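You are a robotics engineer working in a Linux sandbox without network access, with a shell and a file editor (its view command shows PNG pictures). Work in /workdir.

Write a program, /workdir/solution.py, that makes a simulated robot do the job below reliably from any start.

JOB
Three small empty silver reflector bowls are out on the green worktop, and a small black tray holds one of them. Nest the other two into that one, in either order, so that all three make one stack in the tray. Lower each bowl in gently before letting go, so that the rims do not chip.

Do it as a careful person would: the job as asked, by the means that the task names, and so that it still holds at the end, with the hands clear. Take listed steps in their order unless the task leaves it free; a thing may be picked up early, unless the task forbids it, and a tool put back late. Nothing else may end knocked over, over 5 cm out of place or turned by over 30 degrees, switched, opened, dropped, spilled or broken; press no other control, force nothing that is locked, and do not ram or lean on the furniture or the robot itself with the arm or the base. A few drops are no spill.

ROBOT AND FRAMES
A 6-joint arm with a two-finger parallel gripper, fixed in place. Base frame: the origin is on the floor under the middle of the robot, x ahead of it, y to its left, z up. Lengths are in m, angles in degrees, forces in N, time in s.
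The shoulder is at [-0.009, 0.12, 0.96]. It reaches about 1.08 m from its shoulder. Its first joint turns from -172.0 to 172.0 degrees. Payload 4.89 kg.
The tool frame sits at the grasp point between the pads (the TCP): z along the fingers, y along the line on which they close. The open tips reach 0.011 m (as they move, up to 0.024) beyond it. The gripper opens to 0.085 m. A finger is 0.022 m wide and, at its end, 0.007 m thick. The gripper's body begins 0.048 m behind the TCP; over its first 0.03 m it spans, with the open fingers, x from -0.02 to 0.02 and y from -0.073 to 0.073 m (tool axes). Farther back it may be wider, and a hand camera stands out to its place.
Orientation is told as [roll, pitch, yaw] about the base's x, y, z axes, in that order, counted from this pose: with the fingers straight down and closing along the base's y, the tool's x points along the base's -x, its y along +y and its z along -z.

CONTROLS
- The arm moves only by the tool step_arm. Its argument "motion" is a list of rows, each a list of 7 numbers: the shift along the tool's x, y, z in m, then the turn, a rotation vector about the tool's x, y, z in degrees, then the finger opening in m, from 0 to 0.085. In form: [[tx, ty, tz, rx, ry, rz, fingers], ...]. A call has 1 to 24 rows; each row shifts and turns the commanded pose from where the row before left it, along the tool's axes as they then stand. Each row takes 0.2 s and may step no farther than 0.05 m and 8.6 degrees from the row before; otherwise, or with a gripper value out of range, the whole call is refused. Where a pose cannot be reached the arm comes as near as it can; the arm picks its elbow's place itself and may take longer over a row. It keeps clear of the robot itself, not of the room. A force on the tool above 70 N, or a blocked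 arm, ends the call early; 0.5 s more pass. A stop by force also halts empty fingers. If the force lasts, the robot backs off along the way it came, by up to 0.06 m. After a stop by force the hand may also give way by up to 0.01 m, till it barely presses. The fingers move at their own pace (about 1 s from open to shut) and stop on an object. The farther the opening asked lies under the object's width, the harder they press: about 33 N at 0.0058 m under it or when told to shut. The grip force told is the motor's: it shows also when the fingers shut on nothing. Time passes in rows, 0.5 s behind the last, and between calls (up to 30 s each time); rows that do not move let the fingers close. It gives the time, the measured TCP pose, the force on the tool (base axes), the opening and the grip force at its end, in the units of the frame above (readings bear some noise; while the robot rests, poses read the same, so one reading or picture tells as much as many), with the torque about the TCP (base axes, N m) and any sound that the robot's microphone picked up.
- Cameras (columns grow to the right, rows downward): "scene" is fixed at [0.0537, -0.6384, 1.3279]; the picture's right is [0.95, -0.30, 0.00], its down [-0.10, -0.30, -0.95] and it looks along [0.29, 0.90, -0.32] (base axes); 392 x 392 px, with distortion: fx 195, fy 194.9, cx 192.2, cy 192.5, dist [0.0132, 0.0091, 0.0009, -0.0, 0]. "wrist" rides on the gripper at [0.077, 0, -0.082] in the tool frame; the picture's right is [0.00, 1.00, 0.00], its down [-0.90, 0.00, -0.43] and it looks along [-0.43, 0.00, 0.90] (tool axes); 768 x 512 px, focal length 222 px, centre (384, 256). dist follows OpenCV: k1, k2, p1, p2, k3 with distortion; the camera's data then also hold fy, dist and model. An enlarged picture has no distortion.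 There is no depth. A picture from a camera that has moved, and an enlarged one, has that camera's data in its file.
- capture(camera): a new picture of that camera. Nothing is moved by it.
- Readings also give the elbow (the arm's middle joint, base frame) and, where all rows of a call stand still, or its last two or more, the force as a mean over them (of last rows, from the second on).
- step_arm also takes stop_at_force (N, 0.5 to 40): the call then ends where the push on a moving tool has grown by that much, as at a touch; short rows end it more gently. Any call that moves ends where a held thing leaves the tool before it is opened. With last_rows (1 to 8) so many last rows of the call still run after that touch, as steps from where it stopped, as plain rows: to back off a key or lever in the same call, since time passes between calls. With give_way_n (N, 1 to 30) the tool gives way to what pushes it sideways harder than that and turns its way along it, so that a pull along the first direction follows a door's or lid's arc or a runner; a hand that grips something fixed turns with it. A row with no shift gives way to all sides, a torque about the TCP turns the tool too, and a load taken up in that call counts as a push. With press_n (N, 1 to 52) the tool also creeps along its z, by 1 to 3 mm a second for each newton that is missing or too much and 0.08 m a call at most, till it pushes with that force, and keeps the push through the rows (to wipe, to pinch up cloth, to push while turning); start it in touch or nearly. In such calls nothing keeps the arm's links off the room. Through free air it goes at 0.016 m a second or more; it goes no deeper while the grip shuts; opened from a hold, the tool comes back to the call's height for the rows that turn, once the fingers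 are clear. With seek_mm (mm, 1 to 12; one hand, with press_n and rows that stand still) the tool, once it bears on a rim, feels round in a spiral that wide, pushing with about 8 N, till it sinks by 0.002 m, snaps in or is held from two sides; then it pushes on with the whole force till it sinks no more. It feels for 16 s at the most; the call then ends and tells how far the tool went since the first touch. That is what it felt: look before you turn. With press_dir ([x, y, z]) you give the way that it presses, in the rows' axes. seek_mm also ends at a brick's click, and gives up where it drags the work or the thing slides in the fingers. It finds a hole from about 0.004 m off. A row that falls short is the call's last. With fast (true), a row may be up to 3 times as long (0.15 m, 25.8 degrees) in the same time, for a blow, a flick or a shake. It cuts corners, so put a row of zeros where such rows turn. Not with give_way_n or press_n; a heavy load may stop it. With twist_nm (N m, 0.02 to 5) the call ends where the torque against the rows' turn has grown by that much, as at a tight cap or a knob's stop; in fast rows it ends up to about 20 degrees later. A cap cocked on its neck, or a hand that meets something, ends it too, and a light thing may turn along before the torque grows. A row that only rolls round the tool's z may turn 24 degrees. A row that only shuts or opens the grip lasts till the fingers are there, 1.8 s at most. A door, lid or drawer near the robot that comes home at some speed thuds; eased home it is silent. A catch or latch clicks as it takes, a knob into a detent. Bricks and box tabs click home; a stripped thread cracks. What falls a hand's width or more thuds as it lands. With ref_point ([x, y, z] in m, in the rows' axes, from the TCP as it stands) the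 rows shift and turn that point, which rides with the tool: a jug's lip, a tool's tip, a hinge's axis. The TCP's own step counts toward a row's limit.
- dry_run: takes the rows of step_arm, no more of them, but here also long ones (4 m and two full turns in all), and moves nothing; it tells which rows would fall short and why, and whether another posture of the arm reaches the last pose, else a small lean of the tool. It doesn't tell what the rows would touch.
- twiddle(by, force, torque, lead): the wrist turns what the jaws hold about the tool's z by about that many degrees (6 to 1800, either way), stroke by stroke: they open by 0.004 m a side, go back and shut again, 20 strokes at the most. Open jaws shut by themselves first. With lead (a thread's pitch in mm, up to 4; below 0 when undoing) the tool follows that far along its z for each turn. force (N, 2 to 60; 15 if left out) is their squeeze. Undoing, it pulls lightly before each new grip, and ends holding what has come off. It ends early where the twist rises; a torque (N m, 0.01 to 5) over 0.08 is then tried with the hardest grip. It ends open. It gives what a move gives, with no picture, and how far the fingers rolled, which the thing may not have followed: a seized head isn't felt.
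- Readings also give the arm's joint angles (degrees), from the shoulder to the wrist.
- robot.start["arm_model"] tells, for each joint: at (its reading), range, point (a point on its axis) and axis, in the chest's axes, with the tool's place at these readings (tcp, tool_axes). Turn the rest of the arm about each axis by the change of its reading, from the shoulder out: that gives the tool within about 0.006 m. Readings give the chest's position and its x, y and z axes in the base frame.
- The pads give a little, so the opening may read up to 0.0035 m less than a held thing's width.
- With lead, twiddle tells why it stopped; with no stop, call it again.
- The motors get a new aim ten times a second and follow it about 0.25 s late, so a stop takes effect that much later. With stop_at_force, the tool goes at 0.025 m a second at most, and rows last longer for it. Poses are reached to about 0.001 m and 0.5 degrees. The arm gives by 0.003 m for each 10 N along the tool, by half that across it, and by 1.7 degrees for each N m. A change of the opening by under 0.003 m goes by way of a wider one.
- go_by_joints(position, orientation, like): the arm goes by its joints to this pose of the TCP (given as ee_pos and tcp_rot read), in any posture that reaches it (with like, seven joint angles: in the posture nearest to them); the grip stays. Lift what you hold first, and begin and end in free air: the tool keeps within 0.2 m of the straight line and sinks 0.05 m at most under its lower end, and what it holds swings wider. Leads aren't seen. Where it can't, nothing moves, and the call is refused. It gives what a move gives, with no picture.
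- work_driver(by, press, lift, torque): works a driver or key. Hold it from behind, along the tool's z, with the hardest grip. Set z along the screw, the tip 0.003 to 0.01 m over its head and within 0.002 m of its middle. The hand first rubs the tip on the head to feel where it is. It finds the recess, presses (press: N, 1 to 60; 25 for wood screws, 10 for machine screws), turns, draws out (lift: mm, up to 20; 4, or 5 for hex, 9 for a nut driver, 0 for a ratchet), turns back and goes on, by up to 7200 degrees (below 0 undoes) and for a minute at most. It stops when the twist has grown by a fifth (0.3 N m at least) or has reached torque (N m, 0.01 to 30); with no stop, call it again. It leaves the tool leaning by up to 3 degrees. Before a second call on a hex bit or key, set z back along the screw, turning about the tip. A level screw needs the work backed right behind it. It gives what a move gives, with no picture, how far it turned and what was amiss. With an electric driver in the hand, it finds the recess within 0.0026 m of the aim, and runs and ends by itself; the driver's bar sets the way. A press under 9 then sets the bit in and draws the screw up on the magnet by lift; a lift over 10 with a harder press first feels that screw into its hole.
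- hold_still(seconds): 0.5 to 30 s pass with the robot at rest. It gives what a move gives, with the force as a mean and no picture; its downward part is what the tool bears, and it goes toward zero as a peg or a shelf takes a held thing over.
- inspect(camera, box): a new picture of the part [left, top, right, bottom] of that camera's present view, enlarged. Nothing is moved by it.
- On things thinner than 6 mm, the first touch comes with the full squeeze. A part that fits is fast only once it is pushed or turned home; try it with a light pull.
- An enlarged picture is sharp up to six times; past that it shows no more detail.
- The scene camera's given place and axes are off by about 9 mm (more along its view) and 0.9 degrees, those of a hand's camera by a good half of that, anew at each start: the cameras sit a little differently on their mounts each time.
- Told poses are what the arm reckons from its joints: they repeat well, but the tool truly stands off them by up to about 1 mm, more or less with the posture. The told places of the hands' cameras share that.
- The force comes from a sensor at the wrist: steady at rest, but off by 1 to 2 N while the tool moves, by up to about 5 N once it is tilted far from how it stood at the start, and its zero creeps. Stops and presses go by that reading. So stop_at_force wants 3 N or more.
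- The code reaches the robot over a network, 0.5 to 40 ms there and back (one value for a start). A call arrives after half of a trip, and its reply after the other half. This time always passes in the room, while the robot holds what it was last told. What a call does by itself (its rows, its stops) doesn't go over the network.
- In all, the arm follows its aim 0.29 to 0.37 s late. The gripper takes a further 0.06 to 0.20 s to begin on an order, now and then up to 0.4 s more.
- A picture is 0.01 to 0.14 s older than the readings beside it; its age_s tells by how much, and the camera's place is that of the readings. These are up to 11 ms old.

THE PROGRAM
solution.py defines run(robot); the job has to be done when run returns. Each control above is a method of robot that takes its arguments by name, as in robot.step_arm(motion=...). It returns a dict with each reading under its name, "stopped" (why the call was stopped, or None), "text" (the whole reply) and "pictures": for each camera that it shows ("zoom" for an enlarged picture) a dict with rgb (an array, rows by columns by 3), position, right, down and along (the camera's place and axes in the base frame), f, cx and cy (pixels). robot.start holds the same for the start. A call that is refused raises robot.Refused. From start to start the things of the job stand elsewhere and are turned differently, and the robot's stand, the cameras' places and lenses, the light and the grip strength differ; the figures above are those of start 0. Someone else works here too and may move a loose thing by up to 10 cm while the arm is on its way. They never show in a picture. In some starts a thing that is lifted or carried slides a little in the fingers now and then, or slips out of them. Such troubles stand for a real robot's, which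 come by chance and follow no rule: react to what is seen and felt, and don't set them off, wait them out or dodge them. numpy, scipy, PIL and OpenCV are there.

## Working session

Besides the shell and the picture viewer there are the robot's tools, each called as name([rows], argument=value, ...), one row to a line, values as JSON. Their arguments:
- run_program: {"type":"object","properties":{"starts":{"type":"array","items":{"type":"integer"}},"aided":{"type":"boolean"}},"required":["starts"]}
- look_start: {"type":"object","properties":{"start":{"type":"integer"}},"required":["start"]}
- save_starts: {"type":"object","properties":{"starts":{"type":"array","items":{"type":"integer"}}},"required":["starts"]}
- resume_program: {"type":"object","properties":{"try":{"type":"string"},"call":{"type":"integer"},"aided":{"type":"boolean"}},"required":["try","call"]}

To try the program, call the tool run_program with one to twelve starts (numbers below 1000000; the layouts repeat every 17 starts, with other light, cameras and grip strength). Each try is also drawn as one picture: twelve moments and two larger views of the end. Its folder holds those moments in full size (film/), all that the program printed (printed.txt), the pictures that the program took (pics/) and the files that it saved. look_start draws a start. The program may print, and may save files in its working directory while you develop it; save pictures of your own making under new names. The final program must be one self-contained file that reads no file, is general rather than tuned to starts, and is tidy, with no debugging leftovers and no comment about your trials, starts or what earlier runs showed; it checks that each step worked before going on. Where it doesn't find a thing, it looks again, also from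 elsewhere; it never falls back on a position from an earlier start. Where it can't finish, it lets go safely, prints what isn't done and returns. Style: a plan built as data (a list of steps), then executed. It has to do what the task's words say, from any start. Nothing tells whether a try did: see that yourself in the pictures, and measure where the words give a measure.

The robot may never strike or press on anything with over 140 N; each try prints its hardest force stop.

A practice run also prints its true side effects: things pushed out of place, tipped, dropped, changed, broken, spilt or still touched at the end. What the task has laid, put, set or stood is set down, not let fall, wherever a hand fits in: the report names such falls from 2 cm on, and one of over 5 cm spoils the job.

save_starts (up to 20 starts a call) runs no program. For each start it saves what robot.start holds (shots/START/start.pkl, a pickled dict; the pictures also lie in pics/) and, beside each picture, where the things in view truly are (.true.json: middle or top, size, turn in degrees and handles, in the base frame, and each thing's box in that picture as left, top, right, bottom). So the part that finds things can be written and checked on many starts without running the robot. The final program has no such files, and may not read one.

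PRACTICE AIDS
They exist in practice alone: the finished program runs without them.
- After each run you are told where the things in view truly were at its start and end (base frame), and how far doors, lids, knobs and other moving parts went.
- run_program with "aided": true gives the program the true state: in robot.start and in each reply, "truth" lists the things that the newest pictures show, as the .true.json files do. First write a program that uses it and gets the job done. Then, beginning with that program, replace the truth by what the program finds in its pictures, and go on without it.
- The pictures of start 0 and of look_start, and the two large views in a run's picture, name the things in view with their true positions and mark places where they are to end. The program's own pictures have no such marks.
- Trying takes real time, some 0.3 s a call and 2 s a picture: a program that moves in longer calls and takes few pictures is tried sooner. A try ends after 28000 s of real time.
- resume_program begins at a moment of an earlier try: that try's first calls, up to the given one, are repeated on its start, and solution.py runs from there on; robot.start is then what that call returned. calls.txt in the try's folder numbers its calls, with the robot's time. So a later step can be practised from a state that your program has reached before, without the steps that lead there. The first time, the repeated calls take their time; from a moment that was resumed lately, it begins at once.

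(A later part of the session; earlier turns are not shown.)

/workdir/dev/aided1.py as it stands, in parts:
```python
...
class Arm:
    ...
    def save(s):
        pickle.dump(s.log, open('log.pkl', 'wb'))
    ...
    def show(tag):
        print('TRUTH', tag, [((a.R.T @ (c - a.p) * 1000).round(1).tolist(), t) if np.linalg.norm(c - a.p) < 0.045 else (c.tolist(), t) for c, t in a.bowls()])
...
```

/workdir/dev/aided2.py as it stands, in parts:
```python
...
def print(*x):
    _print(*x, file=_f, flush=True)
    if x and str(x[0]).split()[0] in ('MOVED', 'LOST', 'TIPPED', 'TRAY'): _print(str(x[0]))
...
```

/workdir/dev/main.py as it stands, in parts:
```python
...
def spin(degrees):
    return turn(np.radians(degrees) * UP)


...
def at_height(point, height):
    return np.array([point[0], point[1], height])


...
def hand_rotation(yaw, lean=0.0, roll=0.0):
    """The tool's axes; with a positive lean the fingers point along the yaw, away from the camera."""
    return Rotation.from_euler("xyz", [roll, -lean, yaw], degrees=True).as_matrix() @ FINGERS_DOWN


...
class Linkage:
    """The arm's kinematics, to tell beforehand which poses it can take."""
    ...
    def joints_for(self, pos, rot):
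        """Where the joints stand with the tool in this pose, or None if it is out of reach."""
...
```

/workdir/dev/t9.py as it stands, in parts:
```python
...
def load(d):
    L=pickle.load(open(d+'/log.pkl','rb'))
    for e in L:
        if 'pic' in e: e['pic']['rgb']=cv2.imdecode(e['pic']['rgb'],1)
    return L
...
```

```bash
cd /workdir && grep -n "INJECT" runs/009_start116/dbg.txt; awk '/INJECT/{f=1} f' runs/009_start116/dbg.txt | grep -v "rim \|inspect\|capture" | head -60 | cut -c1-260
```

```text
72:[  34.0] INJECT slip_carry 2 0.11
[  34.0] INJECT slip_carry 2 0.11
[  35.4]    #34 step 3  [0.6991, 0.6347, 0.8417] [0.3, -7.9, 84.7] F [0.0, 0.0, 0.3] gap 0.0605 0.0  
[  36.6]    #35 step 1  [0.6992, 0.6347, 0.8418] [0.2, -7.9, 84.7] F [0.6, 0.4, 0.2] gap 0.0403 0.1  
[  36.6] SETBACK the bowl did not get there
[  37.8]    #36 step 1  [0.6991, 0.6347, 0.8419] [0.2, -7.9, 84.7] F [1.1, 0.4, 0.4] gap 0.0625 0.1  
[  39.0]    #37 step 3  [0.6991, 0.6349, 0.8705] [0.2, -7.9, 84.7] F [0.2, 0.0, 0.1] gap 0.0625 0.2  
[  39.0] STEP count the bowls in the tray
[  41.2]    #38 step 8  [0.7219, 0.58, 0.9111] [0.3, -0.1, 41.2] F [-0.3, 0.8, -0.5] gap 0.0625 0.0  
[  41.2]   sight [0.7277 0.5835 0.7865] -> (array([0.7218, 0.5804, 0.7907]), 'tilt 0.3 az -96', True) cpu 0.2
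[  41.2]   LEVEL 1 rise 0.2 tilt 0.3
[  41.2] STEP find bowl 2
[  42.7]    #41 step 3  [0.6869, 0.625, 0.9099] [0.0, -7.9, 45.1] F [0.0, 0.8, 0.4] gap 0.0625 0.1  
[  42.7]   sight [0.6934 0.6525 0.7865] -> (array([0.6945, 0.6516, 0.78  ]), 'tilt 60.1 az -165', False) cpu 5.7
[  42.7] STEP set the fingers round bowl 2
[  42.7]   GRASP swivel 149 lean 42 cpu 0.0
[  50.9]    #44 step 24  [0.6846, 0.6303, 0.8971] [0.0, 5.9, 89.8] F [-0.5, 0.5, -0.3] gap 0.0625 0.1  {'out of reach, approached as far as the arm can': 'row 9 (row 9: joint 3 at its end (1 is at the shoulder); short by 0.003 m and 6.0 degrees)'}
[  50.9] SETBACK the arm was stopped on its way
[  51.9]    #45 step 2  [0.6847, 0.6302, 0.8971] [0.0, 5.9, 89.8] F [-0.6, 0.8, -0.6] gap 0.0625 0.0  
[  51.9] STEP count the bowls in the tray
[  54.1]    #46 step 8  [0.722, 0.5802, 0.9121] [-0.4, -0.2, 41.0] F [-0.5, 0.9, 0.4] gap 0.0625 0.0  
[  54.1]   sight [0.7278 0.5834 0.7865] -> (array([0.722 , 0.5805, 0.7907]), 'tilt 0.2 az -107', True) cpu 0.2
[  54.1]   LEVEL 1 rise 0.2 tilt 0.2
[  54.1] STEP find bowl 2
[  55.6]    #49 step 3  [0.6825, 0.6392, 0.9105] [-0.2, -8.1, 45.7] F [0.2, -0.2, 0.1] gap 0.0625 0.0  
[  55.6]   sight [0.6945 0.6516 0.7865] -> (array([0.6947, 0.6519, 0.7798]), 'tilt 60.1 az -165', False) cpu 5.6
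[  55.6] STEP set the fingers round bowl 2
[  55.6]   GRASP swivel 149 lean 42 cpu 0.0
[  63.6]    #52 step 24  [0.6808, 0.6403, 0.8985] [-0.4, 4.0, 84.3] F [-0.6, 1.0, 0.7] gap 0.0625 0.0  {'out of reach, approached as far as the arm can': 'row 8 (row 8: joint 3 at its end (1 is at the shoulder); short by 0.003 m and 6.0 degrees)'}
[  63.6] SETBACK the arm was stopped on its way
[  64.6]    #53 step 2  [0.681, 0.6405, 0.8985] [-0.4, 3.9, 84.2] F [0.1, 0.7, 0.1] gap 0.0625 0.0  
[  64.6] STEP count the bowls in the tray
[  66.6]    #54 step 7  [0.7223, 0.5806, 0.9119] [-0.1, 0.1, 41.4] F [-0.3, 0.8, 0.3] gap 0.0625 0.0  
[  66.6]   sight [0.728  0.5835 0.7865] -> (array([0.7219, 0.5805, 0.7905]), 'tilt 0.2 az -93', True) cpu 0.2
[  66.6]   LEVEL 1 rise 0.0 tilt 0.2
[  66.6] STEP find bowl 2
[  68.1]    #57 step 3  [0.6834, 0.6399, 0.9106] [-0.2, -7.5, 45.7] F [1.1, -0.2, 0.4] gap 0.0625 0.1  
[  68.1]   sight [0.6947 0.6519 0.7865] -> (array([0.6945, 0.6518, 0.7799]), 'tilt 60.1 az -165', False) cpu 5.7
[  68.1] STEP set the fingers round bowl 2
[  68.1]   GRASP swivel -31 lean 42 cpu 0.0
[  76.5]    #60 step 10  [0.6838, 0.6487, 0.8277] [0.0, -42.0, 15.0] F [0.5, 0.5, 1.7] gap 0.0625 0.0  
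[  76.5]   sight [0.6945 0.6518 0.7799] -> (array([0.6947, 0.6515, 0.7799]), 'tilt 60.5 az -166', False) cpu 0.1
[  79.0]    #62 step 9 4.0 [0.6841, 0.6488, 0.7955] [-0.1, -42.0, 15.1] F [-0.5, 1.1, 1.6] gap 0.0625 0.6 stopped in row 9: the force on the tool changed by as much as was aske 
[  79.0] SETBACK a finger met something
[  80.6]    #63 step 5  [0.6841, 0.6487, 0.8702] [-0.1, -42.0, 15.1] F [-0.2, 0.8, 1.5] gap 0.0625 0.1  
[  80.6] STEP count the bowls in the tray
[  83.4]    #64 step 11  [0.7216, 0.5805, 0.9112] [-0.2, -0.1, 41.2] F [0.2, 0.4, 0.2] gap 0.0625 0.0  
[  83.4]   sight [0.7279 0.5835 0.7865] -> (array([0.7223, 0.5799, 0.7907]), 'tilt 0.2 az -138', True) cpu 0.2
[  83.4]   LEVEL 1 rise 0.2 tilt 0.2
[  83.4] STEP find bowl 2
[  84.9]    #67 step 3  [0.6822, 0.6386, 0.9101] [0.0, -8.0, 45.5] F [0.0, 0.2, 0.4] gap 0.0625 0.1  
[  84.9]   sight [0.6947 0.6515 0.7865] -> (array([0.6947, 0.6518, 0.7799]), 'tilt 60.1 az -165', False) cpu 5.9
[  84.9] STEP set the fingers round bowl 2
[  84.9]   GRASP swivel 149 lean 42 cpu 0.0
[  93.1]    #70 step 24  [0.6813, 0.6403, 0.8979] [-0.1, 4.0, 84.4] F [0.4, 0.7, -0.4] gap 0.0625 0.0  {'out of reach, approached as far as the arm can': 'row 8 (row 8: joint 3 at its end (1 is at the shoulder); short by 0.002 m and 6.0 degrees)'}
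[  93.1] SETBACK the arm was stopped on its way
[  94.1]    #71 step 2  [0.6813, 0.6401, 0.898] [-0.1, 4.0, 84.4] F [0.0, 0.7, 0.4] gap 0.0625 0.1  
[  94.1] STEP count the bowls in the tray
[  96.3]    #72 step 8  [0.7222, 0.58, 0.912] [-0.2, 0.3, 41.1] F [0.3, 0.1, -0.7] gap 0.0625 0.1  
[  96.3]   sight [0.7283 0.5829 0.7865] -> (array([0.7223, 0.5798, 0.7905]), 'tilt 0.2 az -108', True) cpu 0.2
[  96.3]   LEVEL 1 rise 0.0 tilt 0.2
```

```bash
cd /workdir && for s in 122 123; do echo == $s; awk '/INJECT/{f=1} f' runs/009_start$s/dbg.txt | grep -v "rim OK\|inspect\|capture" | head -64 | cut -c1-230; done
```

```text
== 122
[  34.2] INJECT slip_near 2 0.045 az 256
[  36.1]    #38 step 5  [0.6747, 0.5724, 0.8413] [-0.2, 0.3, 69.5] F [0.4, 0.7, -0.2] gap 0.0459 29.2  
[  37.5]    #39 step 1  [0.6747, 0.5725, 0.8414] [-0.2, 0.3, 69.5] F [0.1, 0.3, -0.4] gap 0.0599 0.0  
[  38.7]    #40 step 1  [0.6747, 0.5725, 0.8414] [-0.2, 0.3, 69.5] F [0.2, 0.4, -0.3] gap 0.04 0.0  
[  38.7] SETBACK slipped
[  39.9]    #41 step 1  [0.6747, 0.5725, 0.8414] [-0.2, 0.3, 69.5] F [0.4, 0.4, -0.7] gap 0.0619 0.0  
[  41.1]    #42 step 3  [0.6748, 0.5726, 0.8699] [-0.3, 0.3, 69.5] F [0.8, -0.1, 0.5] gap 0.0619 0.0  
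[  41.1] STEP count the bowls in the tray
[  42.7]    #43 step 5  [0.6851, 0.6158, 0.9119] [0.0, 0.2, 44.6] F [0.2, -0.9, 0.4] gap 0.0619 0.1  
[  42.7]   sight [0.6911 0.6196 0.7862] -> (array([0.6856, 0.6167, 0.7902]), 'tilt 0.1 az 6', True) cpu 0.2
[  42.7]   LEVEL 1 rise -0.0 tilt 0.1
[  42.7] STEP find bowl 2
[  44.2]    #46 step 3  [0.6744, 0.5718, 0.9113] [0.1, -0.2, 43.0] F [0.4, 0.2, 0.2] gap 0.0619 0.1  
[  44.2]   sight [0.6653 0.531  0.7862] -> (array([0.6741, 0.5333, 0.7654]), 'tilt 58.1 az -13', False) cpu 6.3
[  51.6]    #49 step 2  [0.674, 0.5324, 0.9119] [0.1, -0.2, 41.0] F [1.2, 0.7, 0.4] gap 0.0619 0.0  
[  51.6]   sight [0.6651 0.5303 0.7862] -> (array([0.6736, 0.5359, 0.7674]), 'tilt 57.6 az -15', False) cpu 6.2
[  51.6] STEP set the fingers round bowl 2
[  51.6]   GRASP swivel 124 lean 0 cpu 0.0
[  61.9]    #52 step 17  [0.6742, 0.5348, 0.8602] [0.0, -0.1, 165.0] F [1.2, -0.3, 0.4] gap 0.0619 0.1  
[  63.1]    #53 step 3  [0.6743, 0.535, 0.8202] [0.0, -0.1, 164.9] F [0.7, 0.5, 0.5] gap 0.0619 0.1  
[  63.1]   sight [0.6736 0.5359 0.7674] -> (array([0.6703, 0.5315, 0.7794]), 'tilt 60.1 az -17', False) cpu 0.2
[  64.2]    #55 step 2  [0.67, 0.5311, 0.8198] [0.0, -0.1, 164.9] F [1.1, 0.0, 0.2] gap 0.0619 0.0  
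[  64.2]   sight [0.6703 0.5315 0.7794] -> (array([0.6701, 0.5316, 0.7795]), 'tilt 60.0 az -17', False) cpu 0.2
[  66.2]    #57 step 6 4.0 [0.6702, 0.5312, 0.797] [0.0, -0.1, 164.9] F [1.2, -0.3, 0.8] gap 0.0619 0.1  
[  66.2]   sight [0.6701 0.5316 0.7795] -> (array([0.6701, 0.5315, 0.7792]), 'tilt 60.1 az -17', False) cpu 0.1
[  66.2] STEP grip bowl 2
[  68.1]    #59 step 1  [0.6702, 0.5312, 0.7971] [0.0, -0.1, 164.9] F [1.3, -0.2, 1.0] gap 0.0428 11.0  
[  68.1]   sight [0.6702 0.5312 0.7801] -> (array([0.6698, 0.5312, 0.7795]), 'tilt 60.3 az -16', False) cpu 0.2
[  68.1]   HELD [-0.4  0.1  0.6] tilt 60.3 inhand 60.2
[  68.1] STEP lift bowl 2
[  69.9]    #61 step 5  [0.6706, 0.5317, 0.8411] [0.0, -0.1, 164.9] F [0.8, 0.3, 0.2] gap 0.0428 11.1  
[  69.9]   sight [0.6702 0.5317 0.8235] -> (array([0.6703, 0.5319, 0.8236]), 'tilt 59.9 az -16', False) cpu 0.2
[  69.9]   HELD [-0.3 -0.1  0.5] tilt 59.9 inhand 59.8
[  69.9] SETBACK the bowl lies badly in the fingers
[  71.0]    #63 step 2  [0.6706, 0.5318, 0.8422] [0.0, -0.1, 164.9] F [1.3, 0.4, -0.3] gap 0.0428 11.1  
[  84.0]    #65 step 24 3.0 [0.6706, 0.5315, 0.7968] [0.0, -0.1, 164.9] F [1.0, 0.4, 1.1] gap 0.0428 11.5 stopped in row 24: the force on the tool changed by as much as was ask 
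[  85.2]    #66 step 1  [0.6706, 0.5315, 0.7968] [0.0, -0.1, 164.9] F [1.1, 0.4, 0.8] gap 0.0624 0.0  
[  86.8]    #67 step 5  [0.6702, 0.5314, 0.8703] [0.0, -0.1, 164.9] F [0.2, 0.0, 0.2] gap 0.0624 0.0  
[  86.8] STEP count the bowls in the tray
[  90.8]    #68 step 17  [0.685, 0.6169, 0.9114] [-0.2, 0.2, 44.6] F [0.0, 0.2, 0.4] gap 0.0624 0.0  
[  90.8]   sight [0.6916 0.6197 0.7862] -> (array([0.6856, 0.6167, 0.7903]), 'tilt 0.1 az 36', True) cpu 0.2
[  90.8]   LEVEL 1 rise 0.1 tilt 0.1
[  90.8] STEP find bowl 2
[  92.4]    #71 step 4  [0.6693, 0.5322, 0.9114] [-0.1, 0.1, 41.0] F [0.8, -0.4, 0.4] gap 0.0624 0.0  
[  92.4]   sight [0.6643 0.5287 0.7862] -> (array([0.6739, 0.536 , 0.7669]), 'tilt 57.7 az -15', False) cpu 5.7
[  92.4] STEP set the fingers round bowl 2
[  92.4]   GRASP swivel 124 lean 0 cpu 0.0
[ 102.2]    #74 step 17  [0.6743, 0.5365, 0.8593] [0.3, 0.3, 164.9] F [0.5, 0.7, 1.0] gap 0.0624 0.1  
[ 103.4]    #75 step 3  [0.6739, 0.5366, 0.8192] [0.2, 0.3, 164.9] F [0.5, 0.1, 0.9] gap 0.0624 0.0  
[ 103.4]   sight [0.6739 0.536  0.7669] -> (array([0.667 , 0.5336, 0.7731]), 'tilt 58.1 az -9', False) cpu 0.1
[ 104.5]    #77 step 2  [0.6671, 0.5341, 0.819] [0.2, 0.3, 164.9] F [0.5, 0.9, -0.3] gap 0.0624 0.0  
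[ 104.5]   sight [0.667  0.5336 0.7731] -> (array([0.6699, 0.5312, 0.7792]), 'tilt 60.1 az -16', False) cpu 0.2
[ 106.5]    #79 step 6 4.0 [0.6701, 0.5306, 0.7964] [0.2, 0.3, 164.9] F [1.1, 0.2, -0.3] gap 0.0624 0.0  
[ 106.5]   sight [0.6699 0.5312 0.7792] -> (array([0.67  , 0.5316, 0.7793]), 'tilt 60.1 az -16', False) cpu 0.1
[ 106.5] STEP grip bowl 2
[ 108.0]    #81 step 1  [0.6701, 0.5307, 0.7964] [0.2, 0.3, 164.9] F [1.6, 0.0, -0.1] gap 0.0431 13.8  
[ 108.0]   sight [0.6702 0.5306 0.7794] -> (array([0.6696, 0.531 , 0.7802]), 'tilt 59.5 az -15', False) cpu 0.2
[ 108.0]   HELD [-0.7 -0.2 -0.8] tilt 59.5 inhand 59.8
[ 108.0] STEP lift bowl 2
[ 109.8]    #83 step 5  [0.67, 0.5307, 0.8398] [0.2, 0.3, 164.9] F [1.2, -0.3, 0.2] gap 0.0431 13.6  
[ 109.8]   sight [0.6695 0.531  0.8236] -> (array([0.6694, 0.5306, 0.8236]), 'tilt 59.3 az -15', False) cpu 0.2
[ 109.8]   HELD [-0.7  0.2 -0.8] tilt 59.3 inhand 59.6
[ 109.8] SETBACK the bowl lies badly in the fingers
[ 110.9]    #85 step 2  [0.6699, 0.5304, 0.8407] [0.2, 0.3, 164.9] F [1.0, -0.4, 0.2] gap 0.0431 14.0  
== 123
[  65.3] INJECT slip_carry 3 0.52
[  68.0]    #65 step 9  [0.6182, 0.6877, 0.848] [0.5, -8.4, 50.7] F [0.1, -0.8, 0.0] gap 0.0601 0.0  
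[  69.2]    #66 step 1  [0.6181, 0.6877, 0.848] [0.1, -8.8, 50.8] F [-0.1, 0.2, -1.2] gap 0.04 0.1  
[  69.2] SETBACK the bowl did not get there
[  70.4]    #67 step 1  [0.6181, 0.6877, 0.848] [0.1, -8.8, 50.8] F [0.1, 0.0, -1.1] gap 0.062 0.1  
[  71.6]    #68 step 3  [0.6181, 0.6878, 0.8696] [0.1, -8.8, 50.8] F [1.1, -0.4, -0.6] gap 0.062 0.0  
[  71.6] STEP count the bowls in the tray
[  73.2]    #69 step 4  [0.6856, 0.6137, 0.9103] [0.0, 0.5, 44.2] F [1.0, -0.2, -0.3] gap 0.062 0.1  
[  73.2]   sight [0.6922 0.6203 0.7859] -> (array([0.686 , 0.6146, 0.7975]), 'tilt 0.1 az 27', True) cpu 0.2
[  73.2]   LEVEL 2 rise 7.6 tilt 0.1
[  73.2] STEP find bowl 3
[  74.9]    #72 step 4  [0.6199, 0.6896, 0.9103] [-0.1, 0.4, 50.8] F [0.4, -0.8, -0.5] gap 0.062 0.1  
[  74.9]       rim NO 0.47 [0.19, 0.47, 0.4, 0.22, 0.18, 0.2]
[  74.9]   sight [0.6228 0.7164 0.7859] -> None cpu 5.5
[  74.9]   sight [0.6948 0.6144 0.7859] -> (array([0.6859, 0.6145, 0.7976]), 'tilt 0.0 az 124', True) cpu 0.2
[  83.4]    #76 step 10  [0.7056, 0.3618, 1.0309] [0.0, -9.4, 29.2] F [0.0, 0.0, -0.1] gap 0.062 0.2  
[  83.4]   sight [0.6876 0.6258 0.7859] -> (array([0.6865, 0.6142, 0.7978]), 'tilt 0.0 az 14', True) cpu 0.2
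[  83.4]       rim NO 0.13 
[  83.4]   sight [0.6216 0.7218 0.7859] -> None cpu 0.1
[  86.6]    #80 step 11  [0.4395, 0.6373, 1.0305] [0.1, -9.6, 59.2] F [0.3, -0.4, -0.1] gap 0.062 0.0  
[  86.6]       rim NO 0.16 
[  86.6]   sight [0.6165 0.7183 0.7859] -> None cpu 0.1
[  86.6]   sight [0.6975 0.6163 0.7859] -> (array([0.6857, 0.6146, 0.7977]), 'tilt 0.1 az 158', True) cpu 0.1
[  89.0]    #84 step 7  [0.6622, 0.5863, 1.0299] [0.1, -9.4, 44.1] F [-0.7, -0.4, 0.0] gap 0.062 0.1  
[  89.0]   sight [0.6922 0.6193 0.7859] -> (array([0.6861, 0.6146, 0.7978]), 'tilt 0.1 az 52', True) cpu 0.2
[  89.0]       rim NO 0.18 
[  89.0]   sight [0.6262 0.7123 0.7859] -> None cpu 0.1
[  89.0]       rim NO 0.28 
[  89.0]   sight [0.8782 0.6553 0.7859] -> None cpu 0.1
[  89.0]       rim NO 0.26 
[  89.0]   sight [0.6322 0.9463 0.7859] -> None cpu 0.1
[  93.3]    #90 step 11  [0.8278, 0.2238, 1.0312] [-0.3, -9.6, 15.9] F [0.3, -0.1, -0.5] gap 0.062 0.0  
[  93.3]       rim NO 0.1 
[  93.3]   sight [ 1.1878 -0.1362  0.7859] -> None cpu 0.1
[  99.0]    #93 step 20  [0.3063, 0.764, 1.0305] [0.0, -9.5, 72.1] F [-0.2, -0.4, -0.1] gap 0.062 0.1  
[  99.0]       rim NO 0.25 
[  99.0]   sight [0.6183 0.719  0.7859] -> None cpu 0.2
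[ 103.0]    #96 step 11  [0.5039, 0.4343, 1.031] [0.1, -9.4, 44.0] F [0.5, -1.0, 0.0] gap 0.062 0.1  
[ 103.0]   sight [0.6959 0.6233 0.7859] -> (array([0.6862, 0.614 , 0.7975]), 'tilt 0.0 az 178', True) cpu 0.2
[ 103.0]       rim NO 0.28 
[ 103.0]   sight [0.8639 0.6383 0.7859] -> None cpu 0.1
[ 106.7]    #100 step 13  [0.7564, 0.0522, 1.0327] [-0.4, -9.7, 3.9] F [0.3, -1.6, 0.7] gap 0.062 0.0  
[ 106.7]       rim NO 0.1 
[ 106.7]   sight [ 1.0594 -0.3078  0.7859] -> None cpu 0.1
[ 106.7]       rim NO 0.09 
[ 106.7]   sight [ 1.1164 -0.2538  0.7859] -> None cpu 0.1
[ 112.7]    #104 step 24  [0.1304, 0.6991, 1.031] [0.1, -9.8, 84.0] F [0.4, -0.9, -1.0] gap 0.062 0.1  
[ 117.1]    #106 step 18  [0.7055, 0.3613, 1.0308] [-0.3, -9.7, 29.2] F [-0.3, -1.0, 0.3] gap 0.062 0.0  
[ 117.1]   sight [0.6875 0.6253 0.7859] -> (array([0.6865, 0.6139, 0.7977]), 'tilt 0.0 az -38', True) cpu 0.2
[ 117.1]   sight [0.6215 0.7213 0.7859] -> (array([0.6267, 0.739 , 0.7657]), 'tilt 58.3 az 2', False) cpu 3.3
[ 123.6]    #110 step 11  [0.6166, 0.7253, 0.9083] [-0.1, -7.7, 52.4] F [0.2, -0.3, -0.3] gap 0.062 0.1  
[ 123.6]       rim NO 0.45 [0.15, 0.45, 0.23, 0.33, 0.17, 0.16]
[ 123.6]   sight [0.6207 0.718  0.7859] -> None cpu 7.7
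[ 123.6]   sight [0.6957 0.613  0.7859] -> (array([0.6859, 0.6145, 0.7973]), 'tilt 0.1 az -157', True) cpu 0.2
[ 133.7]    #114 step 7  [0.4395, 0.6373, 1.0295] [-0.2, -9.6, 59.1] F [0.8, -1.7, -0.7] gap 0.062 0.2  
[ 133.7]       rim NO 0.22 [0.17, 0.21, 0.22, 0.22, 0.21, 0.2]
[ 133.7]   sight [0.6165 0.7183 0.7859] -> None cpu 3.7
[ 133.7]   sight [0.6975 0.6163 0.7859] -> (array([0.6858, 0.6141, 0.7982]), 'tilt 0.1 az 144', True) cpu 0.2
[ 139.8]    #118 step 7  [0.6628, 0.5868, 1.0291] [-0.1, -9.3, 44.1] F [0.5, -0.8, 0.1] gap 0.062 0.0  
[ 139.8]   sight [0.6928 0.6198 0.7859] -> (array([0.6863, 0.6144, 0.7978]), 'tilt 0.1 az 88', True) cpu 0.2
[ 139.8]   sight [0.6268 0.7128 0.7859] -> (array([0.6279, 0.7294, 0.7652]), 'tilt 58.1 az 2', False) cpu 4.7
[ 139.8]       rim NO 0.37 [0.31, 0.37, 0.35, 0.31, 0.3, 0.3]
[ 139.8]   sight [0.8788 0.6558 0.7859] -> None cpu 3.8
[ 139.8]       rim NO 0.45 [0.28, 0.45, 0.39, 0.33, 0.35, 0.34]
```

```bash
cd /workdir && for s in 124 121; do echo == $s; awk '/INJECT/{f=1} f' runs/009_start$s/dbg.txt | grep -v "rim OK\|inspect\|capture" | head -40 | cut -c1-230; done; grep -h "out of reach" runs/009_start12[03]/dbg.txt | cut -c1-260 | head -8
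```

```text
== 124
[  60.4] INJECT slip_carry 3 0.32
[  62.1]    #61 step 4  [0.6302, 0.5758, 0.849] [-0.5, -0.1, 45.0] F [0.2, 0.1, -0.2] gap 0.0605 0.1  
[  63.3]    #62 step 1  [0.6305, 0.5762, 0.8489] [-0.5, -0.1, 45.0] F [0.4, 0.2, -0.1] gap 0.0405 0.1  
[  63.3] SETBACK the bowl did not get there
[  64.6]    #63 step 1  [0.6305, 0.5762, 0.8489] [-0.5, -0.1, 45.0] F [0.4, 0.2, -0.4] gap 0.0623 0.0  
[  65.8]    #64 step 3  [0.6302, 0.5762, 0.8705] [-0.5, -0.1, 45.0] F [0.2, -0.1, -0.7] gap 0.0623 0.1  
[  65.8] STEP count the bowls in the tray
[  67.1]    #65 step 3  [0.6495, 0.5805, 0.9112] [0.0, 0.0, 44.5] F [0.0, 0.1, -1.1] gap 0.0623 0.0  
[  67.1]   sight [0.6559 0.5863 0.7868] -> (array([0.65  , 0.5805, 0.7977]), 'tilt 0.7 az -27', True) cpu 0.2
[  67.1]   LEVEL 2 rise 6.9 tilt 0.7
[  67.1] STEP find bowl 3
[  68.5]    #68 step 2  [0.631, 0.5764, 0.9115] [0.0, -0.1, 45.4] F [0.8, -0.3, -0.3] gap 0.0623 0.2  
[  68.5]   sight [0.655  0.5852 0.7868] -> (array([0.6499, 0.5803, 0.7978]), 'tilt 0.6 az -12', True) cpu 0.2
[  68.5]   sight [0.541  0.4952 0.7868] -> (array([0.5445, 0.4966, 0.7626]), 'tilt 0.6 az -153', False) cpu 7.1
[  77.3]    #72 step 4  [0.5445, 0.4965, 0.9114] [0.0, 0.1, 45.9] F [0.7, 0.1, -0.7] gap 0.0623 0.1  
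[  77.3]   sight [0.5385 0.4936 0.7868] -> (array([0.5446, 0.4964, 0.7621]), 'tilt 2.0 az -136', False) cpu 0.2
[  77.3] STEP set the fingers round bowl 3
[  77.3] SETBACK no grasp on the bowl is in reach
[  78.7]    #75 step 2  [0.5445, 0.4966, 0.9115] [0.0, 0.1, 45.9] F [0.6, -0.1, -0.3] gap 0.0623 0.0  
[  78.7] STEP count the bowls in the tray
[  80.4]    #76 step 5  [0.6495, 0.5808, 0.9112] [-0.1, 0.2, 44.9] F [-0.2, 0.6, -0.1] gap 0.0623 0.0  
[  80.4]   sight [0.656  0.5865 0.7868] -> (array([0.6498, 0.5806, 0.7978]), 'tilt 0.6 az -25', True) cpu 0.2
[  80.4]   LEVEL 2 rise 7.0 tilt 0.6
[  80.4] STEP find bowl 3
[  82.3]    #79 step 5  [0.5444, 0.496, 0.9111] [0.0, -0.1, 45.8] F [0.6, 0.5, 0.0] gap 0.0623 0.0  
[  82.3]   sight [0.5386 0.4934 0.7868] -> (array([0.5443, 0.4965, 0.7618]), 'tilt 1.9 az -143', False) cpu 0.2
[  82.3] STEP set the fingers round bowl 3
[  82.3] SETBACK no grasp on the bowl is in reach
[  83.8]    #82 step 2  [0.5445, 0.4962, 0.9111] [0.0, -0.1, 45.8] F [0.5, 0.5, -0.6] gap 0.0623 0.1  
[  83.8] STEP count the bowls in the tray
[  85.4]    #83 step 5  [0.6492, 0.5802, 0.9111] [0.0, 0.2, 44.8] F [0.4, 0.2, 0.3] gap 0.0623 0.1  
[  85.4]   sight [0.6558 0.5866 0.7868] -> (array([0.65  , 0.5805, 0.7978]), 'tilt 0.6 az -26', True) cpu 0.2
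[  85.4]   LEVEL 2 rise 7.1 tilt 0.6
[  85.4] STEP find bowl 3
[  87.3]    #86 step 5  [0.5438, 0.4963, 0.9113] [0.1, -0.1, 45.7] F [0.8, -0.1, -0.7] gap 0.0623 0.1  
[  87.3]   sight [0.5383 0.4905 0.7868] -> (array([0.5443, 0.4963, 0.7619]), 'tilt 1.7 az -127', False) cpu 0.2
[  87.3] STEP set the fingers round bowl 3
[  87.3] SETBACK no grasp on the bowl is in reach
[  88.7]    #89 step 2  [0.544, 0.4963, 0.9112] [0.1, 0.0, 45.6] F [1.0, -0.2, -0.4] gap 0.0623 0.1  
[  88.7] STEP count the bowls in the tray
== 121
[  74.1] INJECT slip_near 3 0.034 az 185
[  76.0]    #72 step 4  [0.6532, 0.5419, 0.8476] [-0.2, -7.5, 41.5] F [0.3, 0.4, -0.4] gap 0.0439 13.8  
[  77.3]    #73 step 1  [0.6533, 0.5419, 0.8476] [-0.2, -7.5, 41.5] F [-0.1, 0.4, -0.8] gap 0.0604 0.1  
[  78.6]    #74 step 1  [0.6533, 0.5419, 0.8476] [-0.2, -7.5, 41.5] F [0.1, 0.5, -0.8] gap 0.0404 0.0  
[  78.6] SETBACK slipped
[  79.9]    #75 step 1  [0.6533, 0.5419, 0.8476] [-0.2, -7.5, 41.5] F [0.0, 0.8, -0.8] gap 0.0624 0.1  
[  81.2]    #76 step 3  [0.6532, 0.5421, 0.8703] [-0.2, -7.5, 41.5] F [-0.4, -0.7, -0.1] gap 0.0624 0.1  
[  81.2] STEP count the bowls in the tray
[  82.5]    #77 step 3  [0.6853, 0.5452, 0.9111] [0.0, 0.2, 41.5] F [-1.0, -0.9, -0.2] gap 0.0624 0.0  
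[  82.5]   sight [0.6949 0.5507 0.7859] -> (array([0.6868, 0.5448, 0.7963]), 'tilt 0.1 az 23', True) cpu 0.2
[  82.5]   LEVEL 2 rise 6.4 tilt 0.1
[  82.5] STEP find bowl 3
[  83.9]    #80 step 2  [0.6522, 0.5421, 0.9117] [0.0, 0.1, 42.5] F [0.5, -0.3, -0.3] gap 0.0624 0.1  
[  83.9]   sight [0.6948 0.5476 0.7859] -> (array([0.6867, 0.5449, 0.7962]), 'tilt 0.2 az 62', True) cpu 0.2
[  83.9]   sight [0.5958 0.5416 0.7859] -> (array([0.5954, 0.5496, 0.7563]), 'tilt 58.8 az 128', False) cpu 7.1
[  92.7]    #84 step 3  [0.5949, 0.5496, 0.9115] [0.0, 0.1, 46.0] F [-0.5, -0.5, -0.3] gap 0.0624 0.0  
[  92.7]   sight [0.5924 0.5406 0.7859] -> (array([0.5943, 0.5437, 0.7805]), 'tilt 58.5 az 129', False) cpu 6.8
[  92.7] STEP set the fingers round bowl 3
[  92.7]   GRASP swivel 84 lean 42 cpu 0.0
[ 103.9]    #87 step 18  [0.5861, 0.5521, 0.8693] [0.4, 41.8, 129.5] F [0.3, -0.4, -1.0] gap 0.0624 0.1  
[ 105.2]    #88 step 3  [0.5859, 0.5522, 0.8284] [0.4, 41.8, 129.5] F [0.2, 0.0, 0.9] gap 0.0624 0.1  
[ 105.2]   sight [0.5943 0.5437 0.7805] -> (array([0.5959, 0.5444, 0.7739]), 'tilt 60.4 az 130', False) cpu 0.1
[ 106.5]    #90 step 2  [0.5892, 0.5533, 0.8288] [0.4, 41.8, 129.5] F [-0.1, -0.7, 0.8] gap 0.0624 0.1  
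[ 106.5]   sight [0.5959 0.5444 0.7739] -> (array([0.596 , 0.5446, 0.7733]), 'tilt 60.1 az 131', False) cpu 0.1
[ 109.3]    #92 step 10 4.0 [0.5893, 0.5533, 0.7859] [0.4, 41.8, 129.5] F [0.6, -0.9, 0.3] gap 0.0624 0.1  
[ 109.3]   sight [0.596  0.5446 0.7733] -> (array([0.5956, 0.5444, 0.7759]), 'tilt 60.7 az 130', False) cpu 0.1
[ 110.6]    #94 step 2 4.0 [0.5884, 0.5537, 0.7889] [0.4, 41.8, 129.5] F [1.3, -0.6, -0.4] gap 0.0624 0.1  
[ 110.6]   sight [0.5956 0.5444 0.7759] -> (array([0.5946, 0.5446, 0.7789]), 'tilt 60.2 az 128', False) cpu 0.1
[ 111.8]    #96 step 2 4.0 [0.5868, 0.5531, 0.7914] [0.4, 41.8, 129.5] F [1.0, -0.8, 0.3] gap 0.0624 0.2  
[ 111.8]   sight [0.5946 0.5446 0.7789] -> (array([0.5947, 0.5447, 0.779 ]), 'tilt 60.2 az 128', False) cpu 0.1
[ 111.8] STEP grip bowl 3
[ 113.3]    #98 step 1  [0.5868, 0.5531, 0.7913] [0.4, 41.8, 129.5] F [1.1, -0.4, 0.4] gap 0.0432 10.3  
[ 113.3]   sight [0.5939 0.5443 0.7786] -> (array([0.5946, 0.5441, 0.7795]), 'tilt 59.3 az 128', False) cpu 0.2
[ 113.3]   HELD [ 1.  -0.4 -0.3] tilt 59.3 inhand 17.5
[ 113.3] STEP lift bowl 3
[ 115.4]    #100 step 6  [0.5871, 0.5528, 0.8425] [0.4, 41.8, 129.5] F [0.1, -0.8, -0.7] gap 0.0432 10.5  
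[ 115.4]   sight [0.5949 0.5438 0.8307] -> (array([0.5945, 0.5438, 0.8309]), 'tilt 59.2 az 128', False) cpu 0.1
[ 115.4]   HELD [ 1.  -0.1 -0.6] tilt 59.2 inhand 17.5
[ 115.4] STEP carry bowl 3 to the tray
[ 120.5]    #102 step 21  [0.6838, 0.5433, 0.8464] [-1.1, -17.2, 41.2] F [-0.8, 0.3, 0.1] gap 0.0428 9.1  
[ 934.2]    #629 step 20  [0.6206, 0.7237, 0.8864] [-0.1, -2.1, 104.5] F [0.0, -1.0, 0.2] gap 0.062 0.1  {'out of reach, approached as far as the arm can': 'row 8 (row 8: joint 3 at its end (1 is at the shoulder); short by 0.002 m and 4.0 degrees)'}
```

```bash
cd /workdir && ls runs/009_start124/pics | sed -n 30,50p; python3 - <<'E'
from PIL import Image
import glob
fs=['runs/009_start124/pics/074_zoom.png','runs/009_start122/pics/048_zoom.png','runs/009_start122/pics/054_zoom.png','runs/009_start123/pics/074_zoom.png','runs/009_start123/pics/112_zoom.png','runs/009_start116/pics/043_zoom.png']
im=Image.new('RGB',(1200,800))
for i,f in enumerate(fs):
    try:
        a=Image.open(f); print(a.size); a.thumbnail((400,400)); im.paste(a,(i%3*400,i//3*400))
    except Exception as e: print(e)
im.save('dev/m.png')
E
```

```text
024_zoom.png
026_wrist.json
026_wrist.png
027_zoom.json
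027_zoom.png
030_zoom.json
030_zoom.png
032_zoom.json
032_zoom.png
034_zoom.json
034_zoom.png
037_zoom.json
037_zoom.png
040_zoom.json
040_zoom.png
041_zoom.json
041_zoom.png
043_zoom.json
043_zoom.png
046_zoom.json
046_zoom.png
[Errno 2] No such file or directory: 'runs/009_start124/pics/074_zoom.png'
[Errno 2] No such file or directory: 'runs/009_start122/pics/048_zoom.png'
[Errno 2] No such file or directory: 'runs/009_start122/pics/054_zoom.png'
[Errno 2] No such file or directory: 'runs/009_start123/pics/074_zoom.png'
(768, 512)
[Errno 2] No such file or directory: 'runs/009_start116/pics/043_zoom.png'
```

View /workdir/dev/m.png

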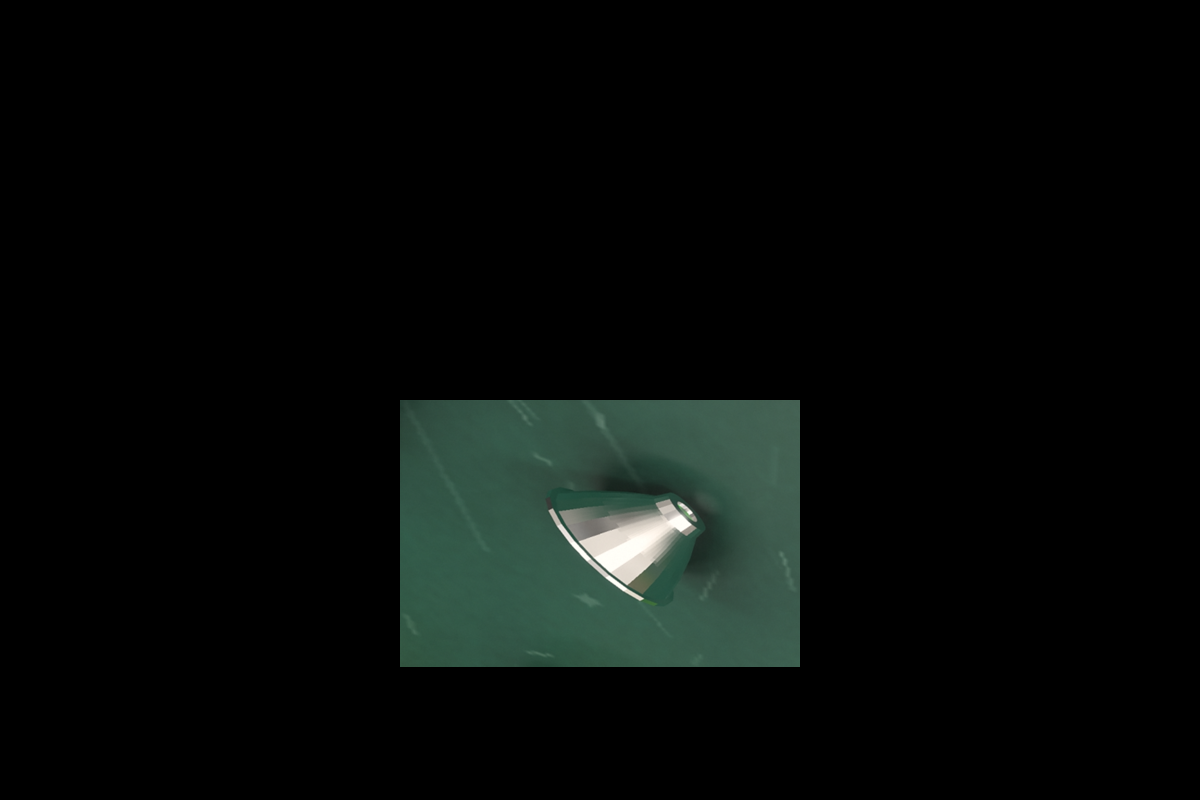

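```bash
cd /workdir && cat > dev/show.py <<'E'
import sys, pickle, cv2, numpy as np
from PIL import Image
# usage: show.py run:n run:n ...
items=[a.split(':') for a in sys.argv[1:]]
W=400; cols=3; rows=(len(items)+cols-1)//cols
im=Image.new('RGB',(W*cols,rows*270)); cache={}
for i,(r,n) in enumerate(items):
    if r not in cache: cache[r]={e['n']:e['pic'] for e in pickle.load(open(f'runs/{r}/log.pkl','rb')) if 'pic' in e}
    p=cache[r].get(int(n))
    if p is None: print('missing',r,n,[k for k in cache[r] if abs(k-int(n))<4]); continue
    a=Image.fromarray(cv2.imdecode(p['rgb'],1)); a.thumbnail((W,270)); im.paste(a,(i%cols*W,i//cols*270))
im.save('dev/m.png')
E
python3 dev/show.py 009_start124:74 009_start124:73 009_start124:71 009_start122:48 009_start122:54 009_start116:42; cat runs/009_start124/printed.txt | head -5; ls runs/009_start124
```

```text
Could not carry bowl 3 to the tray: the bowl did not get there.
Could not set the fingers round bowl 3: no grasp on the bowl is in reach.
Could not set the fingers round bowl 3: no grasp on the bowl is in reach.
Could not set the fingers round bowl 3: no grasp on the bowl is in reach.
Could not set the fingers round bowl 3: no grasp on the bowl is in reach.
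calls.txt
dbg.txt
film
film.png
log.pkl
pics
printed.txt
solution.py
```

View /workdir/dev/m.png

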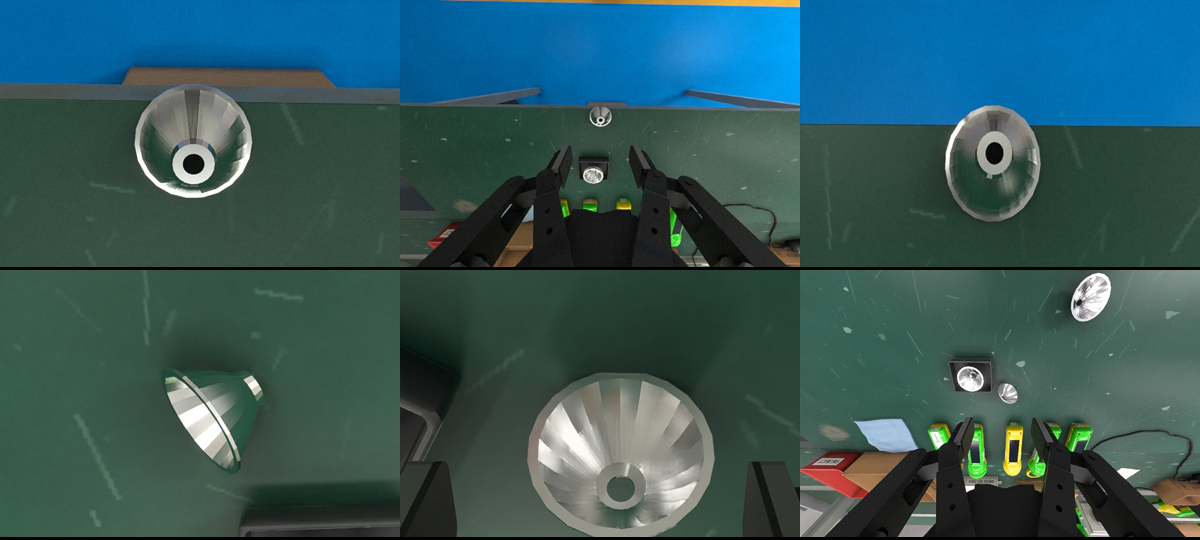

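```bash
cd /workdir
cp dev/main.py dev/main_v1.py; ls shots | head -3; python3 - <<'E'
import pickle,sys,numpy as np
sys.path.insert(0,'dev'); import main as M
np.set_printoptions(precision=3,suppress=True)
s=pickle.load(open('shots/0/start.pkl','rb'))
L=M.Linkage(s); print(L.points, L.axes, L.tcp, np.degrees(L.low), np.degrees(L.high), s['arm_model']['range'], s['arm_model']['at'], sep='\n')
for r in (0.65,0.75,0.85,0.95,1.0):
  for sw in (0,90,170):
    ok=[]
    for lean in range(-70,71,10):
        p=M.at_height(L.points[0],0.8)+M.spin(45)@[r,0,0]
        j=L.joints_for(p,M.hand_rotation(45+sw,lean))
        ok.append('  . ' if j is None else '%4d'%((j[-3:,2].min()-0.76)*1000))
    print(r,'%3d'%sw,''.join(ok))
E
```

```text
0
1
10
[[ 0.06  -0.     0.96 ]
 [-0.008  0.12   0.96 ]
 [-0.013 -0.034  1.377]
 [ 0.309  0.15   1.252]
 [ 0.246  0.261  1.252]
 [ 0.333  0.31   1.152]]
[[ 0.     0.     1.   ]
 [-0.496  0.868  0.   ]
 [-0.496  0.868  0.   ]
 [ 0.496 -0.868  0.   ]
 [-0.868 -0.496  0.   ]
 [-0.     0.    -1.   ]]
[0.333 0.31  1.01 ]
[-194.75  -79.04 -101.58 -169.62 -254.99 -200.77]
[136.25 118.96  40.42 160.38  76.01 141.23]
[[-170.0, 170.0], [-95.0, 112.0], [0.0, 0.0], [2.0, 164.0], [-66.0, 273.0], [-170.0, 170.0], [-175.0, 175.0]]
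[29.75, -10.96, 0.0, 119.58, 108.62, 89.99, 29.77]
0.65   0   .  111 131 148 163 173 179 182 179 173 163 148 120  75  29
0.65  90   88 111 131 148 163 173 179 182 179 173 163 148 131 111  88
0.65 170   .   .   .   .   .   .   .   .   .   .   .   .   .   .   . 
0.75   0   .   .   .   .  163 173 179 182 179 173 163 148 119  75  29
0.75  90   88 111 131 148 163 173 179 182 179 173 163 148 131 111  88
0.75 170   .   .   .   .   .   .   .   .   .   .   .   .   .   .   . 
0.85   0   .   .   .   .   .   .  179 182 179 173 163 148 119  74  29
0.85  90   88 111 131 148 163 173 179 182 179 173 163 148 131 111  88
0.85 170   .   .   .   .   .   .   .   .   .   .   .   .   .   .   . 
0.95   0   .   .   .   .   .   .   .   .  179 173 163 148 119  74  29
0.95  90   .   .   .   .   .   .   .   .   .   .   .   .   .   .   . 
0.95 170   .   .   .   .   .   .   .   .   .   .   .   .   .   .   . 
1.0   0   .   .   .   .   .   .   .   .   .   .  163 148 119  74  28
1.0  90   .   .   .   .   .   .   .   .   .   .   .   .   .   .   . 
1.0 170   .   .   .   .   .   .   .   .   .   .   .   .   .   .   . 
```

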